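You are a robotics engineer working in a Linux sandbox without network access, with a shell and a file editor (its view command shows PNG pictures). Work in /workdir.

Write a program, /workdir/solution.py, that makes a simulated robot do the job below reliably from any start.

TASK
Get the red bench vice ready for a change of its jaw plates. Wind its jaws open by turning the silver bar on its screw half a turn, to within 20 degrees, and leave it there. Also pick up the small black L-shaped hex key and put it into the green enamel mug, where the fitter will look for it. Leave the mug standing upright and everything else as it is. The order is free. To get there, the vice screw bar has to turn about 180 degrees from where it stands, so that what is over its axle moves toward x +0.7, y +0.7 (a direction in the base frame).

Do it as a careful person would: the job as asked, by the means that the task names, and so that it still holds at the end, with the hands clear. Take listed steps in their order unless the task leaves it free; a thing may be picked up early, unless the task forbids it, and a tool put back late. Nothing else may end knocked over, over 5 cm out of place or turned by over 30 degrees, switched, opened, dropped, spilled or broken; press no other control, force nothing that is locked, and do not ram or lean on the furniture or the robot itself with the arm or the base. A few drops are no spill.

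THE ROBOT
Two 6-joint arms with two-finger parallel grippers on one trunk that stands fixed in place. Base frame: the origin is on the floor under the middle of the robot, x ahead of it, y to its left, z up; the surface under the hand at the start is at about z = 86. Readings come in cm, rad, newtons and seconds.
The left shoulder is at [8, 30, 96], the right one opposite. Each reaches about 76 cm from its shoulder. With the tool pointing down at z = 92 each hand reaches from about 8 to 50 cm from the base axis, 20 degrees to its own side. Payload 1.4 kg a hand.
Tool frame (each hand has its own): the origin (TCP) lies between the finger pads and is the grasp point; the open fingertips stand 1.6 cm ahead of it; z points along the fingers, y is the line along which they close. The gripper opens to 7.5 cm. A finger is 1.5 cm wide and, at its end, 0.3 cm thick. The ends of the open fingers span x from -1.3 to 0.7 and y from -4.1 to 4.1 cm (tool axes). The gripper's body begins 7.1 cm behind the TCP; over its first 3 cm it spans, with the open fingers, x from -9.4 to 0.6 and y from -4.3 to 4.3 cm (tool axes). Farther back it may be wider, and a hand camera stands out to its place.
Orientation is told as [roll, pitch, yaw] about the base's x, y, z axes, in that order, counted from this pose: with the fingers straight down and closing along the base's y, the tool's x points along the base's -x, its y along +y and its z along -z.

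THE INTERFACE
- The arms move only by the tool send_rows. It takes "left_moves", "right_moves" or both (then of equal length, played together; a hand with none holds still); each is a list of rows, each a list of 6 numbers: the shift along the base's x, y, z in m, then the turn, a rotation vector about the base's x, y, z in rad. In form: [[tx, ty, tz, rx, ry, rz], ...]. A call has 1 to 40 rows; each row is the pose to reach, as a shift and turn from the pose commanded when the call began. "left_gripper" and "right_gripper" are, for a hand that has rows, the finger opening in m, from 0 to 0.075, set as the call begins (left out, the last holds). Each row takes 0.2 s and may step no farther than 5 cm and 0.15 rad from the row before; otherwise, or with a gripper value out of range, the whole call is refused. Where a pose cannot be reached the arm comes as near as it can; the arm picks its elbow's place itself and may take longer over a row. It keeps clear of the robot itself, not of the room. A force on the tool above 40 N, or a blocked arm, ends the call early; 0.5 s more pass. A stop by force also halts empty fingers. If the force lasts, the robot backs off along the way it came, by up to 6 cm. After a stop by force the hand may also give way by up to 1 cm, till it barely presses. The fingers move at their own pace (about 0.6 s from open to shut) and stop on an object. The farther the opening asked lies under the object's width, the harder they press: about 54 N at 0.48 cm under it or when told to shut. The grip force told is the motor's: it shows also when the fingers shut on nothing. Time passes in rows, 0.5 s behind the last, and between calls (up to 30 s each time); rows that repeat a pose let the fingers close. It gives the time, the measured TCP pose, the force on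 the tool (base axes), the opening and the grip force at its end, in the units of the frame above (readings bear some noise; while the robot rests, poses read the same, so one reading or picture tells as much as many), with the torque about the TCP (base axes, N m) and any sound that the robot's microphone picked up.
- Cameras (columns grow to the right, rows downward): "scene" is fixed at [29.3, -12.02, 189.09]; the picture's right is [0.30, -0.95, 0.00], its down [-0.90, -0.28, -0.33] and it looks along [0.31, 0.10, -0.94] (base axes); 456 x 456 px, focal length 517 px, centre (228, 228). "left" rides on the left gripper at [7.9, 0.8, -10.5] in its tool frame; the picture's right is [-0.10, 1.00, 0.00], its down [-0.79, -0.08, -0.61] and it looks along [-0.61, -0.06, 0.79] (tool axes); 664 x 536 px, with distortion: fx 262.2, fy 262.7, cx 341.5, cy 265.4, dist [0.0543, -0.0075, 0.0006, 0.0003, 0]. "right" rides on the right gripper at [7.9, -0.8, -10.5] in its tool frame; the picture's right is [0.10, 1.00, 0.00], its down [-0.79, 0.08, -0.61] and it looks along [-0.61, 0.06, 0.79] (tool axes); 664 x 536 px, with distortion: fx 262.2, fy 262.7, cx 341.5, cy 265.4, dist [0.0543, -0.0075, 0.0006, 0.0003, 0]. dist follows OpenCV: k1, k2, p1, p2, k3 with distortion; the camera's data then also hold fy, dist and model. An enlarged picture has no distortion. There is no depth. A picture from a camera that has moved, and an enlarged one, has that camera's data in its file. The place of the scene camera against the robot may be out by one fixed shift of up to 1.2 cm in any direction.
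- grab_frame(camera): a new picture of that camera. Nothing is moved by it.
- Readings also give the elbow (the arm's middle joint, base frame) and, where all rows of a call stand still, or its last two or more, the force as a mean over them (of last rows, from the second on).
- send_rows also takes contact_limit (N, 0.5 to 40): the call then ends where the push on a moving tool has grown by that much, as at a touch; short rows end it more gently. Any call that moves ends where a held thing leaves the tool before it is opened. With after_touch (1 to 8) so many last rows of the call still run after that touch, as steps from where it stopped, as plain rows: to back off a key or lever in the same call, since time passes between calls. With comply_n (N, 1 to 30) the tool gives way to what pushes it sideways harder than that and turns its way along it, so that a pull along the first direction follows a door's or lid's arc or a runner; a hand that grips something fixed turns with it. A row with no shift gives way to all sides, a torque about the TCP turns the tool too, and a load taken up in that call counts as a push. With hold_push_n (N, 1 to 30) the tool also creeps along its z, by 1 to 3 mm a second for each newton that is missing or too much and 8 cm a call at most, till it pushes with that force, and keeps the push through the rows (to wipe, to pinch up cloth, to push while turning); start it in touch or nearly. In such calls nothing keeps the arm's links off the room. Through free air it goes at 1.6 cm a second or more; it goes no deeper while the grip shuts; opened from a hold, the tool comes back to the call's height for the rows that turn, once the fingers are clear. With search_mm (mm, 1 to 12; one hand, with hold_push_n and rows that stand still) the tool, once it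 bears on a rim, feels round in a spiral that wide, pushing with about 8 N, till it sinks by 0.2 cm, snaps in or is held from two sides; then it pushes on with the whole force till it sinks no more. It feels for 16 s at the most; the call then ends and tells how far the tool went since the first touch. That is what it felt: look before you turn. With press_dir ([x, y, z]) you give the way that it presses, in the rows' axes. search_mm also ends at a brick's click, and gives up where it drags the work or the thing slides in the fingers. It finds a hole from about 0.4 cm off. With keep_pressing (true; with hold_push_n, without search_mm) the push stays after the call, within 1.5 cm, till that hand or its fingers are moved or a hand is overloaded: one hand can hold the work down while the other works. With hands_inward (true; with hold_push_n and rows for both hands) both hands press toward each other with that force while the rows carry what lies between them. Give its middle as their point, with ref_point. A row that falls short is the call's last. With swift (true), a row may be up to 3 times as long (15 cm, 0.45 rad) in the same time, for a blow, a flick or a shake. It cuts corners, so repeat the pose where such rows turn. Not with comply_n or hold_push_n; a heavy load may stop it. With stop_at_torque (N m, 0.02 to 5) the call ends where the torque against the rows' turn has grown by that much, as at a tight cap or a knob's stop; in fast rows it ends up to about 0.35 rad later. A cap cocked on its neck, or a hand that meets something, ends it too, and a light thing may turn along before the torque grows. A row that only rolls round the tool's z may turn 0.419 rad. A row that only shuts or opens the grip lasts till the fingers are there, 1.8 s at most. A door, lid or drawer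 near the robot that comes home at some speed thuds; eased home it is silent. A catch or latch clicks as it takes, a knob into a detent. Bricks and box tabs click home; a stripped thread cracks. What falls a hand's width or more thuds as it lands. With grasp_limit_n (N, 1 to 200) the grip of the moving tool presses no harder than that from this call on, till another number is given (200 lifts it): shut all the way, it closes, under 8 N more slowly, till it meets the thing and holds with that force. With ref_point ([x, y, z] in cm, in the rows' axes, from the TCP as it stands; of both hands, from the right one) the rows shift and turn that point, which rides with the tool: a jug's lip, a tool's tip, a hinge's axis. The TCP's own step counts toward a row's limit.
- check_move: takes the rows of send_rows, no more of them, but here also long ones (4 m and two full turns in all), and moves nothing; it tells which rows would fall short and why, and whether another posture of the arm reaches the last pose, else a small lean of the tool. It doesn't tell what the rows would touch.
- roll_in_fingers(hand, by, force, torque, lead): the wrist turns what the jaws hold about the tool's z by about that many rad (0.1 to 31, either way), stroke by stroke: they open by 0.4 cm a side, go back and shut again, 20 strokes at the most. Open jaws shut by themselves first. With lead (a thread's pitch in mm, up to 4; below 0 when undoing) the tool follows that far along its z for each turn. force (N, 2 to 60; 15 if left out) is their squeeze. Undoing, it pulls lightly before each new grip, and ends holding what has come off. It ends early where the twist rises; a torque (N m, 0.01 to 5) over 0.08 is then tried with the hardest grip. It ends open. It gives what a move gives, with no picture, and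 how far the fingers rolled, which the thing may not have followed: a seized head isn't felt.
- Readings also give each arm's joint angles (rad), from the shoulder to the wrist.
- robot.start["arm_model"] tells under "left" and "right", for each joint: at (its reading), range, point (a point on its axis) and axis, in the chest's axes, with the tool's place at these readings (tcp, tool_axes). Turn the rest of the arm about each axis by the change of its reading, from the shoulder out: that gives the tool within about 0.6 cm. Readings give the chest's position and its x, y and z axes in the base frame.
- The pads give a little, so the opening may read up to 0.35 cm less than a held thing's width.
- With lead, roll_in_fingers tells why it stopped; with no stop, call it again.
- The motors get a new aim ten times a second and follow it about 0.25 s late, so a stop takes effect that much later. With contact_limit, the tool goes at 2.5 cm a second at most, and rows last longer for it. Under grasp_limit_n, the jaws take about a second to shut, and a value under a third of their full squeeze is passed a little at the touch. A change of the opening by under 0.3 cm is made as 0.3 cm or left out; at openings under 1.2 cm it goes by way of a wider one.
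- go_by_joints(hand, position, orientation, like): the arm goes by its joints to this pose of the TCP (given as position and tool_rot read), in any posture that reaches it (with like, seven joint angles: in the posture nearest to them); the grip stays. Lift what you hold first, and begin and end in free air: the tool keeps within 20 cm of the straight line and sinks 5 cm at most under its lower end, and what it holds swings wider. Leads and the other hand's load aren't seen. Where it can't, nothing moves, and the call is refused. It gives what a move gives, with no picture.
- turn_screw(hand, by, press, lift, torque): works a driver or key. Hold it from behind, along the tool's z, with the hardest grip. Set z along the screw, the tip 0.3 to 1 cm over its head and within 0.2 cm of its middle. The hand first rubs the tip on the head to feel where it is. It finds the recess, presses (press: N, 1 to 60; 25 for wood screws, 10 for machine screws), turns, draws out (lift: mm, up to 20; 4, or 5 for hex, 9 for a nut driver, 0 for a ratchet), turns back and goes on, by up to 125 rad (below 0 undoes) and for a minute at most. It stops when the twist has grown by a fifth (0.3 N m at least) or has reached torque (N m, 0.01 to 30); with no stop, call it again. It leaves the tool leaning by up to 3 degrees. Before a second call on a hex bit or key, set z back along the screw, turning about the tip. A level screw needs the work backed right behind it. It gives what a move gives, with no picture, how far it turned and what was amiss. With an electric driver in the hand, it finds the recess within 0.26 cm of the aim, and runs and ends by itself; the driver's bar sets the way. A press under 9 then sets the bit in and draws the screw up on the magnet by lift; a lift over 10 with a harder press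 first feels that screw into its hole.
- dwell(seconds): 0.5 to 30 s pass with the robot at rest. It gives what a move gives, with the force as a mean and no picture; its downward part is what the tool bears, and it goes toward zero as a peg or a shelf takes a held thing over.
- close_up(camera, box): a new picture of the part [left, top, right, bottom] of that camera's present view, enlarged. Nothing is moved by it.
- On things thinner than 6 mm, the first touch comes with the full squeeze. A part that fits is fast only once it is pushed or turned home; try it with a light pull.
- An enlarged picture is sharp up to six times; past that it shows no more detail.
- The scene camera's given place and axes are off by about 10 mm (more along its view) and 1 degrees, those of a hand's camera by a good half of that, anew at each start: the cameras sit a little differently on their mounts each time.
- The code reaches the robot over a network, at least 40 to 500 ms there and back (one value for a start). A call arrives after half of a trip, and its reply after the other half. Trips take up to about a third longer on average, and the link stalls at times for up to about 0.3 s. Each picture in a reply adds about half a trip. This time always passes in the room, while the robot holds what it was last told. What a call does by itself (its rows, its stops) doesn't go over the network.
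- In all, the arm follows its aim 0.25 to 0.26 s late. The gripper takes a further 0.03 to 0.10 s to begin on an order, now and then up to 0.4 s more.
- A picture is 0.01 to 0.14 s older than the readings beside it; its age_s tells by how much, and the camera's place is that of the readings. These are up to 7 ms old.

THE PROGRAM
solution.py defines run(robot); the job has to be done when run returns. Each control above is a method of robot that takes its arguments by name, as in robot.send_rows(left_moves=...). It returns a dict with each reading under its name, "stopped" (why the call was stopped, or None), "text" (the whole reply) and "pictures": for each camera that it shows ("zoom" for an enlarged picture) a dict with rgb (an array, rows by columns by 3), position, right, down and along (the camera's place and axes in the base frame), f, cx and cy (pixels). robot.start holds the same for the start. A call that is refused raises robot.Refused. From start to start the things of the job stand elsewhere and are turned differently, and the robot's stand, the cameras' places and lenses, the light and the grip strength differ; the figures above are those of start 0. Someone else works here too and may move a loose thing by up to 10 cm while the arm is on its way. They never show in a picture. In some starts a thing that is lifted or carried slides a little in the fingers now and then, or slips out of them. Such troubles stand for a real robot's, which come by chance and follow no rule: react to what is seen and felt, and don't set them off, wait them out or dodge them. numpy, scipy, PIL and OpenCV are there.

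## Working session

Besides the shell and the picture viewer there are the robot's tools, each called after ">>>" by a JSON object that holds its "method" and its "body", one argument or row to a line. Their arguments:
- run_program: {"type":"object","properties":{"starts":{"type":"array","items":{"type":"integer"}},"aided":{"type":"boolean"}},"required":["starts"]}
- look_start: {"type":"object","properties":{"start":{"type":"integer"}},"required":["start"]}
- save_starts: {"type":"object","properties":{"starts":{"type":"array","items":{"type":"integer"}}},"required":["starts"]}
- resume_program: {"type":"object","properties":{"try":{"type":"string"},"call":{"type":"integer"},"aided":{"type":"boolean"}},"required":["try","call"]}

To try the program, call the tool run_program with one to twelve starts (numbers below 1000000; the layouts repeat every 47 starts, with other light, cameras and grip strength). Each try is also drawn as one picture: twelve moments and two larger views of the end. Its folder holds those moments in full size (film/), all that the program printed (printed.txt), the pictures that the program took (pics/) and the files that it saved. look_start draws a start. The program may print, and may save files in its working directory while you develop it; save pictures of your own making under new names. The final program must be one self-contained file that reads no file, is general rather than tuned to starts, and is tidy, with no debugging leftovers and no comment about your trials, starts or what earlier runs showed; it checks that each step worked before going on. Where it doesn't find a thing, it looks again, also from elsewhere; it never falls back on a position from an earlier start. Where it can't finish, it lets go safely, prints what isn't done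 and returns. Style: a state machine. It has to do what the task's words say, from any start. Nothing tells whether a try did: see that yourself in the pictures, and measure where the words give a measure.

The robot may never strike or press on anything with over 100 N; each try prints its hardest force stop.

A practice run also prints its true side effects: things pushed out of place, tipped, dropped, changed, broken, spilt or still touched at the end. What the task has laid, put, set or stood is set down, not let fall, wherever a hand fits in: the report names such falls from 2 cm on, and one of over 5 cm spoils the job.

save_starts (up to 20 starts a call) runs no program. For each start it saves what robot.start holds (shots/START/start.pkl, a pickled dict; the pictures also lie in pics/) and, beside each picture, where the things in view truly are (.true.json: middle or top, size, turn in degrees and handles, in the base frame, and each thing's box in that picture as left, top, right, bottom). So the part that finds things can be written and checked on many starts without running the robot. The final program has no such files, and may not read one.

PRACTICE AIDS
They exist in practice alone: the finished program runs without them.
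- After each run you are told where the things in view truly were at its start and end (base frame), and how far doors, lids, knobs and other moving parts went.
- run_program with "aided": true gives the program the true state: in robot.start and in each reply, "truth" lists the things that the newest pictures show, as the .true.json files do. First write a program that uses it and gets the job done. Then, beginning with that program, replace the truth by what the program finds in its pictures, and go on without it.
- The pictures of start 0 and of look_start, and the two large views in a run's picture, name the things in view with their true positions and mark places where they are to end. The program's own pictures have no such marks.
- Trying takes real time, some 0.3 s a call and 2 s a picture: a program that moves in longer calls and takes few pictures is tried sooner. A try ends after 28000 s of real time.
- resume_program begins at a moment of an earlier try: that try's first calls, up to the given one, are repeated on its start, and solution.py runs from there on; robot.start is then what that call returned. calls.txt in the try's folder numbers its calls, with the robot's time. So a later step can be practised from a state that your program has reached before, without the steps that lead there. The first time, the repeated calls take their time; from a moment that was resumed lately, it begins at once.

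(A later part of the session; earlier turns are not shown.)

```bash
cd /workdir && cat src/a_head.py src/b_kin.py src/c_world.py
```

```text
"""Winds the bench vice open by half a turn and puts the hex key into the enamel mug.

Lengths are in cm and angles in rad, in the robot's base frame unless a name says otherwise.
"""
from collections import Counter
from dataclasses import dataclass, field, replace
from enum import Enum, auto
from itertools import product, takewhile

import cv2
import numpy as np
from scipy import ndimage
from scipy.optimize import linprog
from scipy.spatial.transform import Rotation

rad = np.radians
UP = np.array([0.0, 0.0, 1.0])
HANDS = ("left", "right")


class Trouble(Exception):
    """A step did not work out."""


def unit(v):
    return v / np.linalg.norm(v, axis=-1, keepdims=True)


def turn(axis, angle):
    """Rotation matrices about the x (0), y (1) or z (2) axis."""
    angle = np.asarray(angle, float)
    i, j = (axis + 1) % 3, (axis + 2) % 3
    R = np.zeros(angle.shape + (3, 3))
    R[..., axis, axis] = 1
    R[..., i, i] = R[..., j, j] = np.cos(angle)
    R[..., j, i] = np.sin(angle)
    R[..., i, j] = -np.sin(angle)
    return R


def spin(vector):
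    return Rotation.from_rotvec(vector).as_matrix()


def spin_of(R):
    return Rotation.from_matrix(R).as_rotvec()


def wrap(angle, period=2 * np.pi):
    return (angle + period / 2) % period - period / 2


def grid(*axes):
    """All combinations of the given values, as one flat array for each axis."""
    return [a.ravel() for a in np.meshgrid(*axes, indexing="ij")]


@dataclass
class Pose:
    """A place and an orientation, or a stack of them."""
    p: np.ndarray
    R: np.ndarray

    def __matmul__(self, other):
        return Pose(self.p + (self.R @ other.p[..., None])[..., 0], self.R @ other.R)

    def __getitem__(self, index):
        return Pose(self.p[index], self.R[index])

    def inverse(self):
        R = np.swapaxes(self.R, -1, -2)
        return Pose(-(R @ self.p[..., None])[..., 0], R)

    def apply(self, points):
        return self.p[..., None, :] + points @ np.swapaxes(self.R, -1, -2)

    def local(self, points):
        return (points - self.p) @ self.R

    def shifted(self, by):
        return Pose(self.p + by, self.R)

    @property
    def yaw(self):
        return np.arctan2(self.R[1, 0], self.R[0, 0])


ORIGIN = Pose(np.zeros(3), np.eye(3))


def angle_between(first, second):
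    return np.linalg.norm(spin_of(first.R @ second.R.T))


# ------------------------------------------------------------------ the arms

ARM_AXIS = {"left": np.array([6.0, 30.0, 96.0]), "right": np.array([6.0, -30.0, 96.0])}
SHOULDER, UPPER_ARM, FOREARM, WRIST = 2.0, 26.4, (-6.0, 24.5), 7.4
WRIST_TO_TCP = np.array([4.4, 0.0, 16.62])
JOINT_LOW = np.array([-2.58, -1.536, 0.035, -1.536, -1.536, -2.059])
JOINT_HIGH = np.array([2.58, 2.059, 3.054, 1.536, 1.536, 2.059])
STRAIGHT_ELBOW = -np.arctan2(*FOREARM)
LEAST_BEND = 0.27           # an elbow that is straighter than this may snap through and lock
TRAVEL_BEND = 0.45          # the same for long moves, which end less exactly
PARKED = np.array([0.0, -0.2, 1.92, 1.36, 0.0, 0.0])
LOOKING_AHEAD = np.array([0.0, -0.2, 1.55, 0.0, 0.0, 0.0])
RAISING = np.array([0.0, -1.0, 0.0, 0.0, 0.0, 0.0])      # how the joints move to lift the arm
FOLDING = np.array([0.0, -0.5, 1.0, -0.5, 0.0, 0.0])     # and to draw the hand in toward the shoulder
FRICTION_LAG = rad([0.25, 0.7, 0.42, 0.28, 0.33, 0.24])
FRICTION_MOMENT = 3.4       # N m about the shoulder; more than this means that the hand bears on something
TIP_Z, TIP_HALF, TIP_THICK, FINGER_SLANT = 1.6, 0.6, 0.3, 0.87
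CAMERA_PLACE = np.array([7.9, 0.0, -10.5])


def other_hand(hand):
    return HANDS[1 - HANDS.index(hand)]


def parked(hand, outward):
    """The parked posture, swung outward by so much."""
    return np.r_[outward if hand == "left" else -outward, PARKED[1:]]


def forward(hand, q):
    """The tool's pose and the shoulder, elbow and two wrist joints for the angles q."""
    R0 = turn(2, q[..., 0])
    R1 = R0 @ turn(1, q[..., 1])
    R2 = R1 @ turn(1, q[..., 2])
    R3 = R2 @ turn(1, q[..., 3])
    R = R3 @ turn(0, q[..., 4]) @ turn(2, q[..., 5])
    shoulder = ARM_AXIS[hand] + SHOULDER * R0[..., 0]
    elbow = shoulder + UPPER_ARM * R1[..., 2]
    pitch = elbow + FOREARM[0] * R2[..., 0] + FOREARM[1] * R2[..., 2]
    wrist = pitch + WRIST * R3[..., 2]
    return Pose(wrist + R @ WRIST_TO_TCP, R), (shoulder, elbow, pitch, wrist)


def inverse(hand, tool, least_bend=0.0):
    """Joint angles for the tool's pose, and how far they stay from the limits (below 0: out of reach)."""
    wrist = tool.p - tool.R @ WRIST_TO_TCP - ARM_AXIS[hand]
    base = np.arctan2(wrist[..., 1], wrist[..., 0])
    M = turn(2, -base) @ tool.R
    pitch = np.arctan2(M[..., 0, 2], M[..., 2, 2]) % (2 * np.pi)
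    out = np.hypot(wrist[..., 0], wrist[..., 1]) - SHOULDER - WRIST * np.sin(pitch)
    up = wrist[..., 2] - WRIST * np.cos(pitch)
    fore, span = np.hypot(*FOREARM), np.hypot(out, up)
    bend = np.arccos(np.clip((span ** 2 - UPPER_ARM ** 2 - fore ** 2) / (2 * UPPER_ARM * fore), -1, np.cos(least_bend)))
    shoulder = np.arctan2(out, up) - np.arctan2(fore * np.sin(bend), UPPER_ARM + fore * np.cos(bend))
    elbow = bend + STRAIGHT_ELBOW
    q = np.stack([base, shoulder, elbow, pitch - shoulder - elbow, -np.arcsin(np.clip(M[..., 1, 2], -1, 1)),
                  np.arctan2(M[..., 1, 0], M[..., 1, 1])], -1)
    slack = np.minimum(q - JOINT_LOW, JOINT_HIGH - q).min(-1)
    return q, np.minimum(slack, (UPPER_ARM + fore - 0.15 - span) / 8)


def postures_within(hand, low, high, seed=0):
    """Some thousands of postures, clear of the joints' limits, that have the tool within a box; and the tool's poses."""
    q = np.random.default_rng(seed).uniform(JOINT_LOW + 0.15, JOINT_HIGH - 0.15, (400000, 6))
    tool = forward(hand, q)[0]
    within = ((tool.p > low) & (tool.p < high)).all(1) & (inverse(hand, tool)[1] > 0.14)
    return q[within], tool[within]


def finger_balls(opening):
    """Balls (x, y, z, radius) in the tool frame that fill the ends of the fingers."""
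    profile = [(0.45, 1.45, 0.15), (-0.5, 1.45, 0.15), (0.45, 0.7, 0.2), (-1.1, 0.7, 0.2),
               (0.35, -0.3, 0.3), (-1.9, -0.3, 0.3), (0.25, -1.4, 0.4), (-2.7, -1.4, 0.4),
               (0.1, -2.8, 0.6), (-3.8, -2.8, 0.6)]
    return np.array([(x, side * (opening / 2 + r), z, r) for side in (-1, 1) for x, z, r in profile])


def hand_balls(hand, opening):
    """Balls that fill the rest of the hand, with its camera."""
    balls = [(x, side * (opening / 2 + 1.1), -5.9, 1.2) for side in (-1, 1) for x in (-0.4, -4.4, -8.8)]
    balls += [(x, side * 2.9, -8.6, 1.7) for side in (-1, 1) for x in (-0.9, -4.4, -7.9)]
    balls += [(-4.4, 0, -12, 3.4), (-4.4, 0, -16.6, 4.2), (2.5, 0, -13, 0.9), (5.5, 0, -13, 0.9)]
    return np.array(balls + [(9.2, 0.9 if hand == "left" else -0.9, -12.3, 1.8)])


def arm_balls(hand, q, opening, fingers=True):
    """Centres and radii of balls that fill the arm at the joint angles q."""
    tool, (_, elbow, pitch, wrist) = forward(hand, q)
    balls = hand_balls(hand, opening)
    if fingers:
        balls = np.vstack([balls, finger_balls(opening)])
    links = np.stack([(pitch + wrist) / 2, pitch, 0.7 * pitch + 0.3 * elbow, 0.4 * pitch + 0.6 * elbow], -2)
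    return np.concatenate([tool.apply(balls[:, :3]), links], -2), np.r_[balls[:, 3], 4.5, 4.5, 4.0, 4.0]


def split(start, goal, shift, angle):
    """Poses along the straight way to the goal, in steps of at most the given shift and angle."""
    rotation = spin_of(goal.R @ start.R.T)
    steps = int(max(np.linalg.norm(goal.p - start.p) / shift, np.linalg.norm(rotation) / angle)) + 1
    return [Pose(start.p + (goal.p - start.p) * t, spin(rotation * t) @ start.R)
            for t in np.arange(1, steps + 1) / steps]


def nearest_joints(hand, tool):
    """Joint angles that bring the fingertips to their place, with the tool turned as the wrist allows."""
    tip = tool.p + TIP_Z * tool.R[:, 2]
    for _ in range(4):
        q = np.clip(inverse(hand, tool, LEAST_BEND)[0], JOINT_LOW + 0.02, JOINT_HIGH - 0.02)
        R = forward(hand, q)[0].R
        tool = Pose(tip - TIP_Z * R[:, 2], R)
    return q


class Arm:
    """One arm: what it was told, what it reads, where its tool truly is, and its moves.

    Each joint trails its command by its friction, so fine moves add that lag to the command.
    """

    def __init__(self, robot, hand):
        self.robot, self.hand = robot, hand
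        self.note(robot.start)
        self.told = self.read
        self.side = np.zeros(6)                         # the way in which each joint last moved
        self.shift, self.twist = np.zeros(3), np.eye(3)  # from the tool as it is read to the true one
        self.sighted = (None, self.read)                # what the camera last found, and from where
        self.pressing = False                           # whether the command lies beyond something touched
        self.way_out = None                             # where the tool has to go before it can travel

    def note(self, reply):
        R = Rotation.from_euler("xyz", reply[self.hand + "_tool_rot"]).as_matrix() @ np.diag([-1.0, 1.0, -1.0])
        self.read = Pose(np.array(reply[self.hand + "_position"], float), R)
        self.opening = reply[self.hand + "_grip_width"]
        self.bend = reply[self.hand + "_joint angles"][3] - STRAIGHT_ELBOW
        self.force = np.array(reply[self.hand + "_force"], float)
        moment = np.cross(self.read.p - ARM_AXIS[self.hand], self.force) / 100 + reply[self.hand + "_torque"]
        self.bearing = np.linalg.norm(moment) > FRICTION_MOMENT

    @property
    def q(self):
        return inverse(self.hand, self.read)[0]

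    @property
    def folded(self):
        return np.abs(self.q - PARKED)[1:].max() < 0.1

    @property
    def pose(self):
        return Pose(self.read.p + self.shift, self.twist @ self.read.R)

    def correct(self, pose):
        """Takes note that the tool truly has this pose."""
        self.shift, self.twist = pose.p - self.read.p, pose.R @ self.read.R.T

    def joints_for(self, goal):
        return nearest_joints(self.hand, Pose(goal.p - self.shift, self.twist.T @ goal.R))

    def off(self, goal):
        """How far the fingertips are from where they are in the goal."""
        return np.linalg.norm(goal.p - self.pose.p + TIP_Z * (goal.R - self.pose.R)[:, 2])

    def send(self, poses, opening=None, stretching=False):
        """Commands the poses one after the other; unless it is stretching, the arm has to get near the last."""
        steps, last, grip = [], self.told, {}
        for pose in poses:
            steps += split(last, pose, 4.5, 0.14)
            last = pose
        if opening is not None:
            grip[self.hand + "_gripper"] = opening / 100
        while steps:
            rows = [[*((s.p - self.told.p) / 100).tolist(), *spin_of(s.R @ self.told.R.T).tolist()] for s in steps[:40]]
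            rows = list(takewhile(lambda row: max(map(abs, row)) < 1.45, rows))
            reply = self.robot.send_rows(**{self.hand + "_moves": rows}, **grip)
            self.note(reply)
            if reply["stopped"]:
                self.pressing, self.told = False, self.read
                raise Trouble("the %s arm was stopped: %s" % (self.hand, reply["stopped"]))
            self.told, steps = steps[len(rows) - 1], steps[len(rows):]
            if "out of reach" in reply["text"]:
                self.told = self.read
                if not stretching and np.linalg.norm(last.p - self.read.p) > 2.5:
                    raise Trouble("the %s arm fell short" % self.hand)
            if self.bend < -0.15 and not stretching:
                self.pressing = False
                raise Trouble("the %s elbow has locked" % self.hand)

    def ease_elbow(self, beyond):
        """Bends a straight or locked elbow the right way.

        The arm rises and stretches; then, aiming so far beyond its reach, the hand nods, and draws in.
        """
        rise, stretch = [(-0.05, 0), (-0.1, 0), (-0.15, 0)], [(0, 2), (0, 4), (0, 6), (0, 8)]
        nod = [(0, beyond), (0.07, beyond), (0.14, beyond), (0.28, -0.1), (0.35, -1), (0.35, -3)]
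        for joint, moves in ((0, rise), (2, stretch), (2, nod)):
            joints = forward(self.hand, self.q)[1]
            out, start = unit(joints[2] - joints[0]), self.told.shifted(-joints[joint])
            axis = unit(np.cross(UP, out))
            poses = [Pose(joints[joint] + far * out, spin(angle * axis)) @ start for angle, far in moves]
            self.send(poses, stretching=True)

    def anchor(self):
        """In free air, counts the next move from the readings, so that no error is carried along."""
        for beyond in (0.25, 0.05, 0.15):
            if self.bend < 0.08 and not self.pressing:
                self.ease_elbow(beyond)
        if not (self.pressing or self.bearing):
            self.told = forward(self.hand, self.q + FRICTION_LAG * self.side)[0]

    def follow(self, goals, pressing=False):
        """Moves through nearby poses, with each joint's friction allowed for."""
        self.anchor()
        q = inverse(self.hand, self.told)[0] - FRICTION_LAG * self.side
        poses = []
        for goal in goals:
            ahead = self.joints_for(goal)
            self.side = np.clip(self.side + (ahead - q) / rad(0.06), -1, 1)
            poses.append(forward(self.hand, ahead + FRICTION_LAG * self.side)[0])
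            q = ahead
        self.send(poses + poses[-1:])
        self.pressing = pressing

    def slide(self, goal, step=1.5, pressing=False):
        """Moves the tool straight to the goal."""
        self.follow(split(self.pose, goal, step, 0.08), pressing)

    def reach(self, goal, within=0.15, step=1.5):
        """Moves the tool straight to the goal, and corrects what is left."""
        self.slide(goal, step)
        for _ in range(3):
            if within < self.off(goal) < 2.5 and not self.bearing:
                self.slide(goal)
        if self.off(goal) > within + 1.0:
            raise Trouble("the %s hand did not get to its place" % self.hand)

    def sweep(self, qs, opening=None):
        """Follows a dense path of joint angles; the elbow stays well bent until a last, short step."""
        more = np.maximum(STRAIGHT_ELBOW + TRAVEL_BEND - qs[:, 2], 0)
        goal, qs = qs[-1], qs + np.outer(more, FOLDING)
        path = forward(self.hand, qs)[0]
        length = np.maximum(np.linalg.norm(np.diff(path.p, axis=0), axis=1) / 3.0,
                            np.linalg.norm(spin_of(path.R[1:] @ np.swapaxes(path.R[:-1], 1, 2)), axis=1) / 0.11)
        along = np.r_[0, np.cumsum(length + 1e-6)]
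        marks = np.linspace(0, along[-1], int(along[-1]) + 2)[1:]
        rows = forward(self.hand, np.stack([np.interp(marks, along, column) for column in qs.T], -1))[0]
        self.anchor()
        self.send([rows[i] for i in range(len(marks))], opening)
        self.side, self.pressing = np.clip((qs[-1] - self.q) / FRICTION_LAG, -1, 1), False
        if np.linalg.norm(self.told.p - self.read.p) > 4:
            raise Trouble("the %s arm was held up on its way" % self.hand)
        if more[-1] > 0.03:
            self.anchor()
            self.send([forward(self.hand, goal)[0]] * 2)
            self.side = np.clip((goal - self.q) / FRICTION_LAG, -1, 1)

    def touch_down(self, goal):
        """Lowers the tool in small steps until the fingertips bear on what they are to rest on at the goal."""
        heights = []
        for depth in np.arange(-0.4, 2.5, 0.3):
            self.follow([goal.shifted(-depth * UP)], pressing=True)
            heights.append(self.read.p[2])
            if depth > 0.3 and heights[-3] - heights[-1] < 0.25:
                self.follow([goal.shifted(-(depth + 0.8) * UP)], pressing=True)
                return self.correct(self.pose.shifted(UP * (goal.p[2] - self.pose.p[2])))
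        raise Trouble("the fingers found nothing under them")

    def back_out(self):
        if self.way_out is not None:
            self.slide(self.way_out)
        self.way_out = None

    def grip(self, opening):
        self.send([self.told] * 4, opening)


# ------------------------------------------------------------------ the things

BENCH_Z = 86.0
# The vice's frame: origin in the middle of the bar, x along the screw into the bench, z up.
BAR_HEIGHT, BAR_HALF, BAR_RADIUS, HUB_RADIUS = 4.6, 8.3, 0.5, 1.45
BENCH_EDGE, BENCH_ENDS = 6.1, (-55.0, 18.0)
SAFE_INSIDE = 7.0       # what is carried so far in from the bench's edge stays on the bench if it falls
VICE_BOXES = [((5.0, -7.2, 3.5), (10.3, 7.2, 7.4)), ((3.4, -4.0, -4.6), (11.4, 4.0, 7.4)),
              ((2.4, -4.0, -4.6), (11.4, 4.0, 5.0)), ((1.6, -4.0, -4.6), (19.3, 4.0, 2.7)),
              ((6.6, -8.6, -4.6), (19.3, 8.6, -2.6))]
MUG_OUTER, MUG_INNER, MUG_HEIGHT, MUG_FLOOR, MUG_HANDLE = 4.35, 4.0, 8.0, 0.4, 7.5
DISC_RADIUS, DISC_HEIGHT = 2.8, 1.4
# The key's frame: origin in its corner, the long leg along -x, the short leg along +y.
KEY_LONG, KEY_SHORT, KEY_RADIUS, KEY_BEND = 9.2, 3.35, 0.27, 0.8
KEY_MIDDLE = np.array([-KEY_LONG / 2, 0.0, 0.0])
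ROBOT_PLATE = ((-12.0, -38.0, 0.0), (13.0, 38.0, 92.5))


def box_distance(points, low, high):
    low, high = np.array(low), np.array(high)
    d = np.abs(points - (low + high) / 2) - (high - low) / 2
    return np.linalg.norm(np.maximum(d, 0), axis=-1) + np.minimum(d.max(-1), 0)


def post_distance(points, centre, radius, top, inner=None):
    """Distance to an upright cylinder, or to a tube if its inner radius is given."""
    r = np.linalg.norm(points[..., :2] - centre[:2], axis=-1)
    side = r - radius if inner is None else np.maximum(r - radius, inner - r)
    above = points[..., 2] - top
    return np.hypot(np.maximum(side, 0), np.maximum(above, 0)) + np.minimum(np.maximum(side, above), 0)


@dataclass
class World:
    """Where the things are believed to be."""
    vice: Pose = None
    mug: np.ndarray = None                        # the middle of its foot
    handle: float = None                          # the direction of the mug's handle
    disc: np.ndarray = None                       # the middle of the top of the disc under the key
    key: Pose = None
    clutter: list = field(default_factory=list)   # the poses and half sizes of boxes round other things
    other_arm: tuple = None

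    def shift(self, by):
        self.vice, self.key = (pose and pose.shifted(by) for pose in (self.vice, self.key))
        self.mug, self.disc = (None if point is None else point + by for point in (self.mug, self.disc))
        self.clutter = [(pose.shifted(by), half) for pose, half in self.clutter]

    def inside_bench(self, points):
        """How far the points are from the bench's front edge and ends, below 0 if they are not over it."""
        depth, along, _ = np.moveaxis(self.vice.local(points), -1, 0)
        return np.minimum(depth - BENCH_EDGE, np.minimum(along - BENCH_ENDS[0], BENCH_ENDS[1] - along))

    def bench_distance(self, points):
        return box_distance(self.vice.local(points), (BENCH_EDGE, -200, -90), (90, 200, -BAR_HEIGHT))

    def disc_distance(self, points):
        if self.disc is None:
            return np.full(points.shape[:-1], np.inf)
        return post_distance(points, self.disc, DISC_RADIUS, self.disc[2])

    def distance(self, points, bar=True, bench=True, disc=True):
        """Distance from the points to the nearest thing."""
        d = [box_distance(points, *ROBOT_PLATE)]
        if self.vice is None:
            d.append(points[..., 2] - BENCH_Z - BAR_HEIGHT - 7.4)
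        else:
            local = self.vice.local(points)
            d += [box_distance(local, *box) for box in VICE_BOXES]
            if bar:
                d.append(np.hypot(np.maximum(np.abs(local[..., 0]) - 1.0, 0),
                                  np.maximum(np.hypot(local[..., 1], local[..., 2]) - BAR_HALF, 0)))
            if bench:
                d.append(self.bench_distance(points))
        if disc:
            d.append(self.disc_distance(points))
        if self.mug is not None:
            top = self.mug[2] + MUG_HEIGHT
            d.append(post_distance(points, self.mug, MUG_OUTER, top, MUG_INNER))
            if self.handle is None:
                d.append(post_distance(points, self.mug, MUG_HANDLE, top - 0.8, MUG_OUTER))
            else:
                d.append(post_distance(points, self.mug + turn(2, self.handle)[:, 0] * 6.0, 1.6, top - 0.8))
        d += [box_distance(pose.local(points), -half, half) for pose, half in self.clutter]
        if self.other_arm is not None:
            d += [np.linalg.norm(points - c, axis=-1) - r - 2 for c, r in zip(*self.other_arm)]
        return np.min(d, axis=0)

    def clearance(self, hand, q, opening, fingers=True, load=None, **which):
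        """The room about the arm, and about the points of a load, given in the tool's frame."""
        centres, radii = arm_balls(hand, q, opening, fingers)
        room = (self.distance(centres, **which) - radii).min(-1)
        if load is not None:
            room = np.minimum(room, self.distance(forward(hand, q)[0].apply(load), **which).min(-1) - KEY_RADIUS)
        return room


def plan_transfer(world, hand, start, goal, opening, load=None, margin=3.5):
    """A path of joint angles between two postures, arched up at the shoulder and drawn in as far as needed."""
    t = np.linspace(0, 1, 41)
    best, least = None, np.inf
    for detour in sorted(product((0.0, 0.08, 0.16, 0.25, 0.35, 0.5, 0.7), (0.0, 0.3, 0.6), (0.0, 0.2)), key=sum):
        if sum(detour) >= least:
            break
        lift, fold, wait = detour
        blend = np.clip((t - wait) / (1 - 2 * wait), 0, 1)
        arch = np.minimum(np.minimum(t, 1 - t) / (wait or 0.3), 1)
        qs = start + np.outer(blend, goal - start) + np.outer(arch, lift * RAISING + fold * FOLDING)
        if ((qs < np.min([JOINT_LOW, start, goal], 0) - 1e-6) | (qs > np.max([JOINT_HIGH, start, goal], 0) + 1e-6)).any():
            continue
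        room = world.clearance(hand, qs, opening, load=load)
        wanted = np.minimum(margin, np.minimum(room[0] + 15 * t, room[-1] + 15 * (1 - t)))
        cost = max((wanted - room).max(), 0) + sum(detour)
        if cost < least and room.min() > min(room[0], max(room[-1], 0.0), 1.0) - 0.3:
            best, least = qs, cost
    if best is None:
        raise Trouble("no free way for the %s arm" % hand)
    return best


def plan_view(world, screen, camera, hand, goal, points, opening, margin, load=None):
    """The tool's pose nearest to the goal in which its camera sees the points from above, past what screens them.

    The camera is a view in the tool's frame.
    """
    out = unit((goal.p - ARM_AXIS[hand]) * (1, 1, 0))
    across = np.cross(UP, out)
    back, up, aside, angle, kind = grid([-4, 0, 2, 4, 7, 10, 14, 19], [0, 2, 4, 7, 10, 14, 19], [-8, -4, 0, 4, 8],
                                        rad(np.arange(-45, 46, 15)), [0, 1])
    shift = np.outer(-back, out) + np.outer(up, UP) + np.outer(aside, across)
    tool = Pose(goal.p + shift, spin(np.where(kind[:, None], across, goal.R[:, 1]) * angle[:, None]) @ goal.R)
    q, slack = inverse(hand, tool)
    eye = (tool @ camera.pose).p
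    hidden = 1 - camera.shows(camera.project(tool.inverse().apply(points))).mean(-1)
    rise = np.arcsin(unit(eye - points.mean(0))[:, 2])
    cost = np.linalg.norm(shift, axis=1) + 14 * np.abs(angle) + 60 * hidden + 50 * np.maximum(rad(28) - rise, 0)
    if load is not None:
        cost += 1.5 * np.maximum(SAFE_INSIDE - world.inside_bench(tool.p), 0)
    ok = np.flatnonzero(slack > 0.05)
    ok = ok[np.argsort(cost[ok])[:1200]]
    room = world.clearance(hand, q[ok], opening, load=load)
    cost = cost[ok] + 12 * np.maximum(margin - room, 0)
    if screen is not None:
        rays = points + (eye[ok, None] - points) * np.array([0.1, 0.2, 0.35, 0.5, 0.7])[:, None, None, None]
        cost += 60 * (screen.distance(rays, bar=False, bench=False, disc=False).min(0) < 0).mean(-1)
    if len(ok) == 0 or room[cost.argmin()] < margin / 2:
        raise Trouble("the %s hand has no place to look from" % hand)
    return tool[ok[cost.argmin()]]
```

```bash
cd /workdir && awk 'length>120{print FILENAME":"FNR": "length": "$0}' src/*.py
```

```text
src/b_kin.py:63: 121:     """Some thousands of postures, clear of the joints' limits, that have the tool within a box; and the tool's poses."""
src/c_world.py:109: 122:         if ((qs < np.min([JOINT_LOW, start, goal], 0) - 1e-6) | (qs > np.max([JOINT_HIGH, start, goal], 0) + 1e-6)).any():
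src/d_barplan.py:77: 122:         strokes = [stroke for first in (angle, angle + np.pi) for stroke in strokes_between(world, first, first + length)]
src/e_keyplan.py:60: 130:     return Pose(point - TIP_Z * z - down * (TIP_HALF * np.abs(np.sin(lean)))[:, None], np.stack([np.cross(y, z), y, z], -1)), down
src/e_keyplan.py:77: 122:     room = np.minimum((world.distance(tool.apply(fingers[:, :3]), bench=False, disc=False) - fingers[:, 3]).min(-1) + 0.7,
src/e_keyplan.py:138: 126:         play = MUG_INNER - KEY_RADIUS - (np.linalg.norm((points - middle[:, None])[..., :2], axis=-1) * inside[..., 0]).max(1)
src/e_keyplan.py:172: 134:         parted = room_between((tool.shifted(away + GIVER_RETREAT * UP).apply(mine[:, :3]), mine[:, 3]), (theirs[:, :3], theirs[:, 3]))
src/e_keyplan.py:302: 121:     """A usual grasp on the key; else a pull that leads to one; else a grasp askew; else a pull that brings it nearer."""
src/e_keyplan.py:332: 136:             cost = np.where(room > 2.5, onward + price[ok] + 0.5 * np.maximum(4 - room, 0) + 3 * np.maximum(0.3 - slack[ok], 0), np.inf)
src/e_keyplan.py:347: 126:     ok = np.flatnonzero((slack > 0.1) & (world.inside_bench(points).min(1) > 4) & (world.distance(points + 2 * UP).min(1) > 2)
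src/f_vision.py:255: 130:             weight = clear[rows, i] * peak[rows, i - 1] / (1 + (2 * miss / reach) ** 2) * shape.weight * 25 / max(len(points), 40)
src/f_vision.py:264: 125:         _, normal, profile, share[i] = edge_profiles(view, gradient[shape.cue], shape, pose, np.array([-3, 3, -0.8, 0, 0.8]))
src/g_shapes.py:36: 130: KEY_LINE = np.array([(-KEY_LONG, 0, 0), (-KEY_BEND, 0, 0), (-0.4, 0.11, 0), (-0.11, 0.4, 0), (0, KEY_BEND, 0), (0, KEY_SHORT, 0)])
src/g_shapes.py:42: 125: DISC = Shape("any", [rod((0, 0, -DISC_HEIGHT), (0, 0, -0.1), DISC_RADIUS, 32)], [ring((0, 0, 0), UP, DISC_RADIUS - 0.1, 32)])
src/h_scene.py:83: 124:         view = without(view, ([rod((0, 0, -DISC_HEIGHT), (0, 0, 0), DISC_RADIUS + 0.6)], on_bench(world.disc, DISC_HEIGHT)))
src/h_scene.py:108: 122:     outline = np.vstack([np.linspace(a, b, 2 + int(np.linalg.norm(b - a) / 0.3)) for a, b in zip(KEY_LINE, KEY_LINE[1:])])
src/h_scene.py:132: 122:         fits = [fit for fit in fits if world.vice.local(fit.pose.apply(KEY_POINTS[[3, -1]]))[:, 0].min() > BENCH_EDGE - 1]
src/h_scene.py:143: 125:     guesses = [(0, np.r_[0.4, 0.08, 0.2, rad([8, 5, 2])], 0.4, 0.0), (0, np.r_[0.6, 0.08, 0.3, rad([15, 18, 2])], 0.4, 0.06)]
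src/i_cameras.py:32: 121:     points = np.vstack([ring(world.mug + z * UP, UP, MUG_OUTER + 0.5, count) for z, count in ((MUG_HEIGHT, 12), (2, 4))])
src/i_cameras.py:37: 122:     points = np.vstack([ring((0, 0, 0), (1, 0, 0), 6.0, 10), [(0, 0, 0), (5, -7, 7), (5, 7, 7), (7, -8, -4), (7, 8, -4)]])
src/i_cameras.py:69: 126:             half = int(np.clip(half * self.scene.focal[0] / self.scene.pose.local(point)[2], size.min() / 12, size.min() / 2))
src/j_job.py:97: 126:             centres, radii = np.vstack([centres, other.read.apply(self.load(other))]), np.r_[radii, np.zeros(len(KEY_POINTS))]
src/j_job.py:101: 128:             arm.sweep(plan_transfer(world, arm.hand, arm.q, q, width, self.load(arm), 4.0 if self.registered else 7.0), opening)
src/j_job.py:135: 124:         prior = Prior(target.pose, Pose(arm.pose.p, np.eye(3)), np.r_[[shift] * 3, [rad(1.2 + 2.3 * far)] * 3], target.play)
src/j_job.py:167: 128:             fit = locate(view, [DISC_TOP], Prior(disc, disc, np.r_[0.4, 0.4, 0.03, rad([1, 1, 1])]), disc.p, 4, density, 0.8, 1)
src/j_job.py:178: 121:         pose = plan_view(self.world, target.screen, camera, arm.hand, goal, target.points, width, margin, self.load(arm))
src/j_job.py:257: 123:         """Sees how the key lies in the fingers, by their own camera or in a given view; returns how far its ends moved."""
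src/j_job.py:436: 121:         return State.WATCH_BAR if self.unsettled(max(moved, 3.3 * self.stroke.unlike(stroke)), 2.0) else State.AIM_AT_BAR
src/j_job.py:503: 131:             print("Done: the key is in the mug and the bar has turned %.0f degrees." % np.degrees(self.bar_angle - self.bar_start))
```

```bash
cd /workdir && cat src/j_job.py
```

```text
# ------------------------------------------------------------------ the job

BAR_AIM, BAR_CLOSE_ENOUGH, BAR_TOLERANCE = rad(180), rad(7), rad(19)
# The pushes only go one way, so a stroke first stops short of the aim, and is taken up again after a look.
BAR_HELD_BACK, BAR_LAST_PUSH = rad(20), rad(40)
KEY_TRIES, BAR_TRIES = 12, 5
MOST_DRAGS, MOST_HAND_OVERS, MOST_MISSES, MOST_STROKES, MOST_VISITS = 6, 12, 2, 9, 16


class State(Enum):
    PREPARE = auto()
    SURVEY = auto()
    APPROACH_KEY = auto()
    DRAG_KEY = auto()
    GRASP_KEY = auto()
    CARRY_KEY = auto()
    OFFER_KEY = auto()
    TAKE_KEY = auto()
    INSERT_KEY = auto()
    WATCH_BAR = auto()
    AIM_AT_BAR = auto()
    PUSH_BAR = auto()
    RECOVER = auto()
    FINISH = auto()
    DONE = auto()


class Job:
    """The state machine. Each state is a method that checks its work and returns the next state."""

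    def __init__(self, robot):
        self.robot = robot
        self.arms = {hand: Arm(robot, hand) for hand in HANDS}
        self.cameras = Cameras(robot, self.arms)
        self.world = World()
        self.registered = False     # whether a hand's camera has tied the scene camera to the arms
        self.arm = None             # the arm at work
        self.plan = None            # how that arm grasps or drags the key
        self.held = None            # the key in its tool's frame, while it is carried
        self.misses = 0             # how often in a row the other hand failed to take the key
        self.put_in = False         # whether the key was last let go of in the mug
        self.stroke = None          # the push on the bar that is at hand
        self.bar_start = None       # the bar's angle as it was first seen
        self.bar_angle = 0.0        # its angle as it was last seen
        self.bar_pushed = 0.0       # how far the fingers have gone round with it since
        self.visits = Counter()     # how often each state was entered since the last trouble
        self.repeats = 0            # how often in a row the present state has led back to itself
        self.key_done = self.bar_done = False
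        self.key_tries = self.bar_tries = self.drags = self.hand_overs = self.strokes = 0

    def run(self):
        state = State.PREPARE
        while state is not State.DONE:
            state, last = self.step(state), state
            self.repeats = self.repeats + 1 if state is last else 0

    def step(self, state):
        self.visits[state] += 1
        try:
            if self.visits[state] > MOST_VISITS:
                raise Trouble("the work goes round in circles")
            return getattr(self, state.name.lower())()
        except (Trouble, self.robot.Refused) as trouble:
            print("%s: %s" % (state.name, trouble))
            self.visits.clear()
            if self.key_open:
                self.key_tries += 1
            else:
                self.bar_tries += 1
            return State.RECOVER

    @property
    def key_open(self):
        return not self.key_done and self.key_tries < KEY_TRIES

    @property
    def bar_rest(self):
        return BAR_AIM if self.bar_start is None else self.bar_start + BAR_AIM - self.bar_angle

    def unsettled(self, moved, limit):
        """Whether a look has moved things so far that another is due; the limit widens from look to look."""
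        return moved > limit + 0.4 * self.repeats

    # ---- moving

    def load(self, arm):
        return self.held.apply(KEY_POINTS) if self.held is not None and arm is self.arm else None

    def other(self, arm):
        return self.arms[other_hand(arm.hand)]

    def go(self, arm, q, opening=None):
        """Takes the arm to a posture, round the things and the other arm."""
        other = self.other(arm)
        centres, radii = arm_balls(other.hand, other.q, other.opening)
        if self.load(other) is not None:
            centres, radii = np.vstack([centres, other.read.apply(self.load(other))]), np.r_[radii, np.zeros(len(KEY_POINTS))]
        world = replace(self.world, other_arm=(centres + other.shift - arm.shift, radii))
        if np.abs(q - arm.q).max() > 0.03:
            width = max(arm.opening, opening or 0.0)
            arm.sweep(plan_transfer(world, arm.hand, arm.q, q, width, self.load(arm), 4.0 if self.registered else 7.0), opening)
        elif opening is not None:
            arm.grip(opening)

    def park(self, arm, outward=0.0):
        self.go(arm, parked(arm.hand, outward))

    def park_both(self, outward=0.0):
        for arm in sorted(self.arms.values(), key=lambda arm: (arm.folded, arm is self.arm)):
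            self.park(arm, outward)

    def travel(self, arm, pose, opening=None):
        """Takes the tool to a pose; the other arm makes way."""
        q, other = arm.joints_for(pose), self.other(arm)
        way = arm_balls(arm.hand, np.linspace(arm.q, q, 5), arm.opening)
        for outward in (0.0, 0.4, 0.8):
            if room_between(way, arm_balls(other.hand, parked(other.hand, outward), 0.0)).min() > 9:
                break
        if outward > abs(other.q[0]) + 0.1 or not other.folded:
            self.park(other, outward)
        self.go(arm, q, opening)

    def work_with(self, hand):
        self.arm = self.arms[hand]
        return self.arm

    # ---- looking with a hand

    def sight(self, arm, target, least=0.38):
        """Fits the target to the hand's picture and learns from that where the tool truly is."""
        name, read = arm.sighted
        far = min(np.linalg.norm(arm.read.p - read.p) / 25 + angle_between(arm.read, read) / 0.7, 1.0)
        far = far if name == target.name else 1.0
        shift = 0.3 + 0.7 * far if self.registered else 2.0
        prior = Prior(target.pose, Pose(arm.pose.p, np.eye(3)), np.r_[[shift] * 3, [rad(1.2 + 2.3 * far)] * 3], target.play)
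        view = self.cameras.from_hand(arm)
        middle = (target.points.min(0) + target.points.max(0)) / 2
        half = np.linalg.norm(target.points - middle, axis=1).max() * (1.6 if target.shapes[0] is VICE else 1.15)
        density = min(view.focal[0] / np.linalg.norm(middle - view.pose.p) / 1.8, 9.0)
        fit = locate(view, target.shapes, prior, middle, half, density, 3.2 * shift)
        if fit.quality[0] < least:
            raise Trouble("the %s is not where it was seen before" % target.name)
        correction = target.pose @ fit.pose.inverse() if fit.score > 0.35 else ORIGIN
        arm.correct(correction @ arm.pose)
        arm.sighted = (target.name, arm.read)
        return replace(view, pose=correction @ view.pose)

    def sight_again(self, arm, target):
        """Sights the target if it is in view, unless the camera is too low to make it out."""
        rise = unit(arm.pose.apply(CAMERA_PLACE[None])[0] - target.points.mean(0))[2]
        if self.cameras.shows(arm, target.points) > target.least_share and rise > target.least_rise:
            self.sight(arm, target, 0.2)

    def close_in(self, arm, target, plan):
        """Brings the fingers most of the way to the plan's pose, steering by the target."""
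        arm.way_out = plan.tool.shifted(plan.away)
        for part in (0.6, 0.25):
            self.sight_again(arm, target)
            arm.slide(plan.tool.shifted(part * plan.away), 0.7)
        self.sight_again(arm, target)

    def adjust_disc(self, view):
        """Corrects the disc's place against the key's, from a hand's picture."""
        if self.world.disc is not None:
            disc = Pose(self.world.disc, np.eye(3))
            density = min(view.focal[0] / np.linalg.norm(disc.p - view.pose.p) / 1.8, 9.0)
            fit = locate(view, [DISC_TOP], Prior(disc, disc, np.r_[0.4, 0.4, 0.03, rad([1, 1, 1])]), disc.p, 4, density, 0.8, 1)
            self.world.disc = fit.pose.p if fit.score > 0.6 else disc.p

    def look_at(self, arm, target, goal, opening=None):
        """Sights the target from near the goal and moves the map to suit; returns the view and how far it moved.

        The very first look is taken from farther off, so it counts as a long move.
        """
        width = arm.opening if opening is None else opening
        camera = self.cameras.in_tool(arm.hand, width)
        margin = 2.0 if self.registered else 5.5
        pose = plan_view(self.world, target.screen, camera, arm.hand, goal, target.points, width, margin, self.load(arm))
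        self.travel(arm, pose, opening)
        view = self.sight(arm, target)
        by = -arm.shift * (1, 1, 0)
        arm.shift += by
        self.world.shift(by)
        self.cameras.scene_shift += by
        moved, self.registered = np.linalg.norm(by) if self.registered else np.inf, True
        return replace(view, pose=view.pose.shifted(by)), moved

    # ---- looking over the bench

    def lookouts(self):
        """Ways to get pictures of the bench, the easiest first; each takes a point and a half width."""
        if self.held is not None:
            self.park(self.other(self.arm))
            yield self.cameras.from_above
        for outward in (0.0, 0.6):
            self.park_both(outward)
            yield self.cameras.from_above
        for (reach, inward), arm in product(((30, 0.5), (40, 0.7), (40, 0.1), (30, 1.1)), self.arms.values()):
            heading = turn(2, -inward if arm.hand == "left" else inward)
            pose = Pose(ARM_AXIS[arm.hand], heading) @ Pose(np.array([reach + 14.0, 0.0, 17.0]), turn(1, rad(125)))
            self.travel(arm, pose)
            view = self.cameras.from_hand(arm)
            yield lambda point=None, half=None: view
            self.park(arm)

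    def map_bench(self, look):
        """Finds the vice, the mug and, unless the key is held, what else stands there; False unless both are found."""
        world, view = self.world, look()
        if world.vice is None:
            fit = find_vice(view)
            if fit is None:
                return False
            close = look(fit.pose.p + 8 * fit.pose.R[:, 0], 17)
            world.vice = scan(close, [VICE, BAR, HUB], [fit.pose], 12, 6, 1.0, 1)[0].pose
        fit = find_mug(bench_top(view, world, mug=False))
        if fit is None:
            return False
        close = look(fit.pose.p + 5 * UP, 11)
        world.mug = scan(close, [MUG_BODY, MUG_RIM], [fit.pose], 7, 8, 1.0, 1)[0].pose.p
        world.handle = find_handle(close, world.mug)
        if self.held is None:
            view = bench_top(view, world)
            fit = find_disc(view, world)
            world.disc = None if fit is None else fit.pose.p
            world.clutter = find_clutter(view, world)
        return True

    def map_key(self, look, least):
        """Searches the bench for the key, from the disc outward, or round the mug once it was let go of there."""
        world, fits = self.world, []
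        spots = [(spot, 19) for spot in world.vice.apply(np.stack(grid([18, 42], [-19, 5, -43], [-BAR_HEIGHT]), -1))]
        if world.disc is not None:
            spots = [(world.disc, 10), (world.disc, 20)] + spots
            disc = best_of(scan(look(world.disc, 10), [DISC], [Pose(world.disc, np.eye(3))], 4, 9, 0.8, 1), 0.5)
            world.disc = world.disc if disc is None else disc.pose.p
        for spot, half in [(world.mug, 21)] if self.put_in else spots:
            fit = find_key(bench_top(look(spot, half), world), world, spot, half - 5)
            if fit is not None and fit.score > 0.33:
                middle = fit.pose.p + fit.pose.R @ KEY_MIDDLE
                if half > 10 or np.linalg.norm(middle - spot) > 3:
                    fit = find_key(bench_top(look(middle, 9), world), world, middle, 2)
            fits += [fit] if fit is not None else []
            if best_of(fits, 0.68) is not None:
                break
        fit = best_of(fits, least)
        world.key = fit and fit.pose
        return fit is not None

    # ---- the key in the hand

    def check_hold(self):
        if self.arm.opening < 0.15:
            self.held = None
            raise Trouble("the key is not in the fingers")

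    def measure_hold(self, view=None, afield=False):
        """Sees how the key lies in the fingers, by their own camera or in a given view; returns how far its ends moved."""
        arm, before = self.arm, self.held.apply(KEY_POINTS)
        if view is None:
            view = replace(self.cameras.in_tool(arm.hand, arm.opening), rgb=self.cameras.picture(arm))
        else:
            view = without_gripper(replace(view, pose=arm.pose.inverse() @ view.pose), arm.opening)
        self.check_hold()
        fit = find_held_key(view, self.held, afield)
        self.held = self.held if fit is None else fit.pose
        return np.linalg.norm(self.held.apply(KEY_POINTS) - before, axis=1).max()

    def placing(self):
        """How the key goes into the mug, or None if it had better be passed to the other hand."""
        placing = plan_placing(self.world, self.arm.hand, self.held)
        if placing is None or placing.cost < 1.5 * HAND_OVER_COST or self.hand_overs >= MOST_HAND_OVERS:
            return placing
        return placing if placing.cost < plan_hand_over(self.world, self.arm.hand, self.held)[2] else None

    def lay_down(self):
        """Lays the key on the bench."""
        arm = self.arm
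        goal = plan_laying(self.world, arm.hand, self.held)
        self.travel(arm, goal.shifted(4 * UP))
        arm.way_out = goal.shifted(4 * UP)
        arm.slide(goal, 0.7)
        arm.grip(GRIP_OPENING)
        self.held = None

    # ---- the states

    def prepare(self):
        for arm in self.arms.values():
            arm.slide(arm.pose.shifted(UP * max(99 - arm.pose.p[2], 0)), 3.0)
            for heading in (0.0, -0.4, 0.4):
                self.go(arm, LOOKING_AHEAD + np.eye(6)[0] * heading, 7.5)
                if self.cameras.calibrate(arm):
                    break
            self.park(arm)
        return State.SURVEY

    def survey(self):
        for look in self.lookouts():
            if not self.map_bench(look):
                continue
            if self.held is not None:
                return State.CARRY_KEY
            signs = int(self.put_in) + (key_in_mug(look(self.world.mug + 5 * UP, 11), self.world.mug) > 0.55)
            if signs < 2 and self.map_key(look, 0.62 if signs else 0.52):
                return State.APPROACH_KEY
            if signs:
                self.key_done = True
                return State.WATCH_BAR
        self.key_tries += KEY_TRIES // 2
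        raise Trouble("the vice, the mug or the key is nowhere to be seen")

    def approach_key(self):
        may_drag = self.drags < MOST_DRAGS
        plan = plan_for_key(self.world, HANDS, may_drag)
        if plan is None:
            self.key_tries += 3
            raise Trouble("the key is out of reach")
        arm = self.work_with(plan.hand)
        view, moved = self.look_at(arm, key_target(self.world), plan.tool.shifted(plan.away), plan.opening)
        self.adjust_disc(view)
        self.plan = plan_for_key(self.world, HANDS if self.repeats < 2 else [arm.hand], may_drag)
        if self.unsettled(moved, 1.3) or self.plan is None or self.plan.hand != arm.hand:
            return State.APPROACH_KEY
        self.travel(arm, self.plan.tool.shifted(self.plan.away), self.plan.opening)
        return State.DRAG_KEY if isinstance(self.plan, Drag) else State.GRASP_KEY

    def drag_key(self):
        arm, path = self.arm, self.plan.path
        self.drags += 1
        self.close_in(arm, key_target(self.world), self.plan)
        arm.touch_down(path[0])
        try:
            arm.follow([path[i].shifted(-1.8 * UP) for i in range(len(path.p))], pressing=True)
        finally:
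            arm.way_out = arm.pose.shifted(self.plan.away)
        arm.back_out()
        return State.SURVEY

    def grasp_key(self):
        arm, grasp = self.arm, self.plan
        self.close_in(arm, key_target(self.world), grasp)
        if grasp.bite < 0.5:
            arm.touch_down(grasp.tool)
        else:
            arm.reach(grasp.tool, 0.3, 0.5)
        arm.grip(0.0)
        self.held, self.put_in, self.misses = grasp.held, False, 0
        self.check_hold()
        arm.slide(grasp.tool.shifted(2.5 * UP), 0.8)
        arm.way_out = plan_lift(self.world, grasp)
        arm.back_out()
        self.measure_hold()
        return State.CARRY_KEY

    def carry_key(self):
        placing = self.placing()
        if placing is None:
            return State.OFFER_KEY
        _, moved = self.look_at(self.arm, mug_target(self.world), placing.above)
        return State.CARRY_KEY if self.unsettled(max(moved, self.measure_hold()), 2.0) else State.INSERT_KEY

    def offer_key(self):
        giver = self.arm
        offer, self.plan, _ = plan_hand_over(self.world, giver.hand, self.held, self.hand_overs)
        if offer is None or self.misses >= MOST_MISSES or self.hand_overs >= MOST_HAND_OVERS:
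            self.key_tries += 2 if self.hand_overs < MOST_HAND_OVERS else KEY_TRIES
            self.lay_down()
            raise Trouble("the key does not get to the mug from this hold")
        self.travel(giver, offer)
        return State.CARRY_KEY if self.measure_hold() > 1.0 else State.TAKE_KEY

    def take_key(self):
        giver, taker, grasp = self.arm, self.other(self.arm), self.plan
        self.hand_overs += 1
        try:
            self.go(taker, taker.joints_for(giver.pose @ grasp.tool.shifted(grasp.away)), grasp.opening)
            target = giver_target(giver, self.held)
            view = self.sight(taker, replace(target, shapes=target.shapes[:1]) if self.misses else target)
            if self.measure_hold(view, self.misses > 0) > 2.0:
                return State.CARRY_KEY
            grasp = replace(grasp, tool=giver.pose @ self.held @ grasp.held.inverse(), away=giver.pose.R @ grasp.away)
            self.close_in(taker, giver_target(giver, self.held), grasp)
            taker.reach(grasp.tool, 0.3, 0.5)
            taker.grip(0.0)
            if not 0.15 < taker.opening < 0.8:
                raise Trouble("the other hand missed the key")
        except Trouble as trouble:
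            print("TAKE_KEY: %s" % trouble)
            self.misses += 1
            taker.grip(grasp.opening)
            taker.back_out()
            self.check_hold()
            return State.CARRY_KEY
        self.arm, self.held, self.misses = taker, grasp.held, 0
        giver.grip(GRIP_OPENING)
        giver.slide(giver.pose.shifted(-GIVER_RETREAT * giver.pose.R[:, 2]), 0.7)
        taker.back_out()
        self.park(giver)
        self.measure_hold()
        return State.CARRY_KEY

    def insert_key(self):
        arm, placing = self.arm, self.placing()
        if placing is None:
            return State.OFFER_KEY
        self.travel(arm, placing.above)
        arm.way_out = placing.above
        self.sight_again(arm, mug_target(self.world))
        arm.reach(placing.above, 0.3)
        if self.unsettled(self.measure_hold(), 1.0):
            return State.INSERT_KEY
        arm.reach(placing.tool, 0.6, 1.0)
        self.check_hold()
        arm.grip(RELEASE_OPENING)
        self.held, self.put_in = None, True
        arm.back_out()
        return State.SURVEY

    def watch_bar(self):
        seen, believed = self.bar_angle, self.bar_angle + self.bar_pushed
        if self.bar_rest - self.bar_pushed > BAR_LAST_PUSH:
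            self.stroke = plan_stroke(self.world, believed, self.bar_rest - self.bar_pushed, self.stroke)
        arm, stroke = self.work_with(self.stroke.hand), self.stroke
        view, moved = self.look_at(arm, vice_target(self.world), stroke.outside(self.world.vice), 0.0)
        self.bar_angle, self.bar_pushed = find_bar(view, self.world.vice, (seen + believed) / 2), 0.0
        if self.bar_start is None:
            self.bar_start = self.bar_angle
        self.bar_done = abs(self.bar_rest) < BAR_TOLERANCE
        if self.bar_rest < BAR_CLOSE_ENOUGH or self.strokes >= MOST_STROKES:
            return State.FINISH
        followed = stroke.trim is not None and abs(wrap(stroke.first - self.bar_angle, np.pi)) < BAR_HELD_BACK
        if followed and self.bar_rest < BAR_LAST_PUSH:
            self.stroke = replace(stroke, last=stroke.first + self.bar_rest)
            return State.PUSH_BAR
        self.stroke = plan_stroke(self.world, self.bar_angle, self.bar_rest, stroke)
        return State.WATCH_BAR if self.unsettled(max(moved, 3.3 * self.stroke.unlike(stroke)), 2.0) else State.AIM_AT_BAR

    def aim_at_bar(self):
        arm, stroke, vice = self.arm, self.stroke, self.world.vice
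        self.sight(arm, bar_target(self.world, self.bar_angle), 0.2)
        self.travel(arm, stroke.outside(vice), 0.0)
        self.sight_again(arm, bar_target(self.world, self.bar_angle))
        last = min(stroke.last, stroke.first + max(self.bar_rest - BAR_HELD_BACK, self.bar_rest / 3))
        self.stroke = replace(stroke, last=last, trim=Pose(arm.shift - vice.p, arm.twist))
        return State.PUSH_BAR

    def push_bar(self):
        arm, stroke, vice = self.arm, self.stroke, self.world.vice
        self.strokes += 1
        arm.shift, arm.twist = vice.p + stroke.trim.p, stroke.trim.R
        outside = stroke.outside(vice)
        self.travel(arm, outside)
        arm.reach(outside, 0.3)
        arm.way_out, self.bar_done = outside, False
        arm.reach(pushing_poses(vice, stroke.R, stroke.first, PUSH_GAP), 0.3)
        aim, depth = stroke.angle_of(vice, arm.pose), PUSH_DEPTH
        try:
            for _ in range(8):
                rest = min(stroke.last - stroke.angle_of(vice, arm.pose), stroke.last + rad(45) - aim, rad(40))
                if rest < rad(2) or np.linalg.norm(arm.force) > 32:
                    break
                depth -= 0.7 * (arm.force @ vice.R[:, 0] < -14)
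                way = np.linspace(aim, aim + rest, int(rest / rad(6)) + 2)
                poses, aim = pushing_poses(vice, stroke.R, way, 0.0, depth), way[-1]
                arm.follow([poses[i] for i in range(len(way))], pressing=True)
        finally:
            reached = stroke.angle_of(vice, arm.pose)
            self.bar_pushed = max(reached - stroke.first, 0.0)
            self.stroke = replace(stroke, first=reached)
            arm.way_out = self.stroke.outside(vice)
        arm.slide(pushing_poses(vice, stroke.R, reached, 1.0, depth))
        arm.back_out()
        return State.WATCH_BAR

    def recover(self):
        for arm in self.arms.values():
            try:
                arm.back_out()
            finally:
                arm.way_out = None
        if self.held is not None:
            self.check_hold()
        if self.key_open:
            return State.SURVEY
        if self.bar_tries >= BAR_TRIES or self.world.vice is None:
            return State.FINISH
        if self.held is not None:
            self.lay_down()
            return State.RECOVER
        self.park_both()
        return State.WATCH_BAR

    def finish(self):
        try:
            self.park_both()
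        except (Trouble, self.robot.Refused) as trouble:
            print("The arms are not parked: %s." % trouble)
        if not self.key_done:
            print("Not done: the hex key is not in the mug.")
        if not self.bar_done:
            print("Not done: the bar is not seen at half a turn.")
        if self.key_done and self.bar_done:
            print("Done: the key is in the mug and the bar has turned %.0f degrees." % np.degrees(self.bar_angle - self.bar_start))
        return State.DONE


def run(robot):
    Job(robot).run()
```

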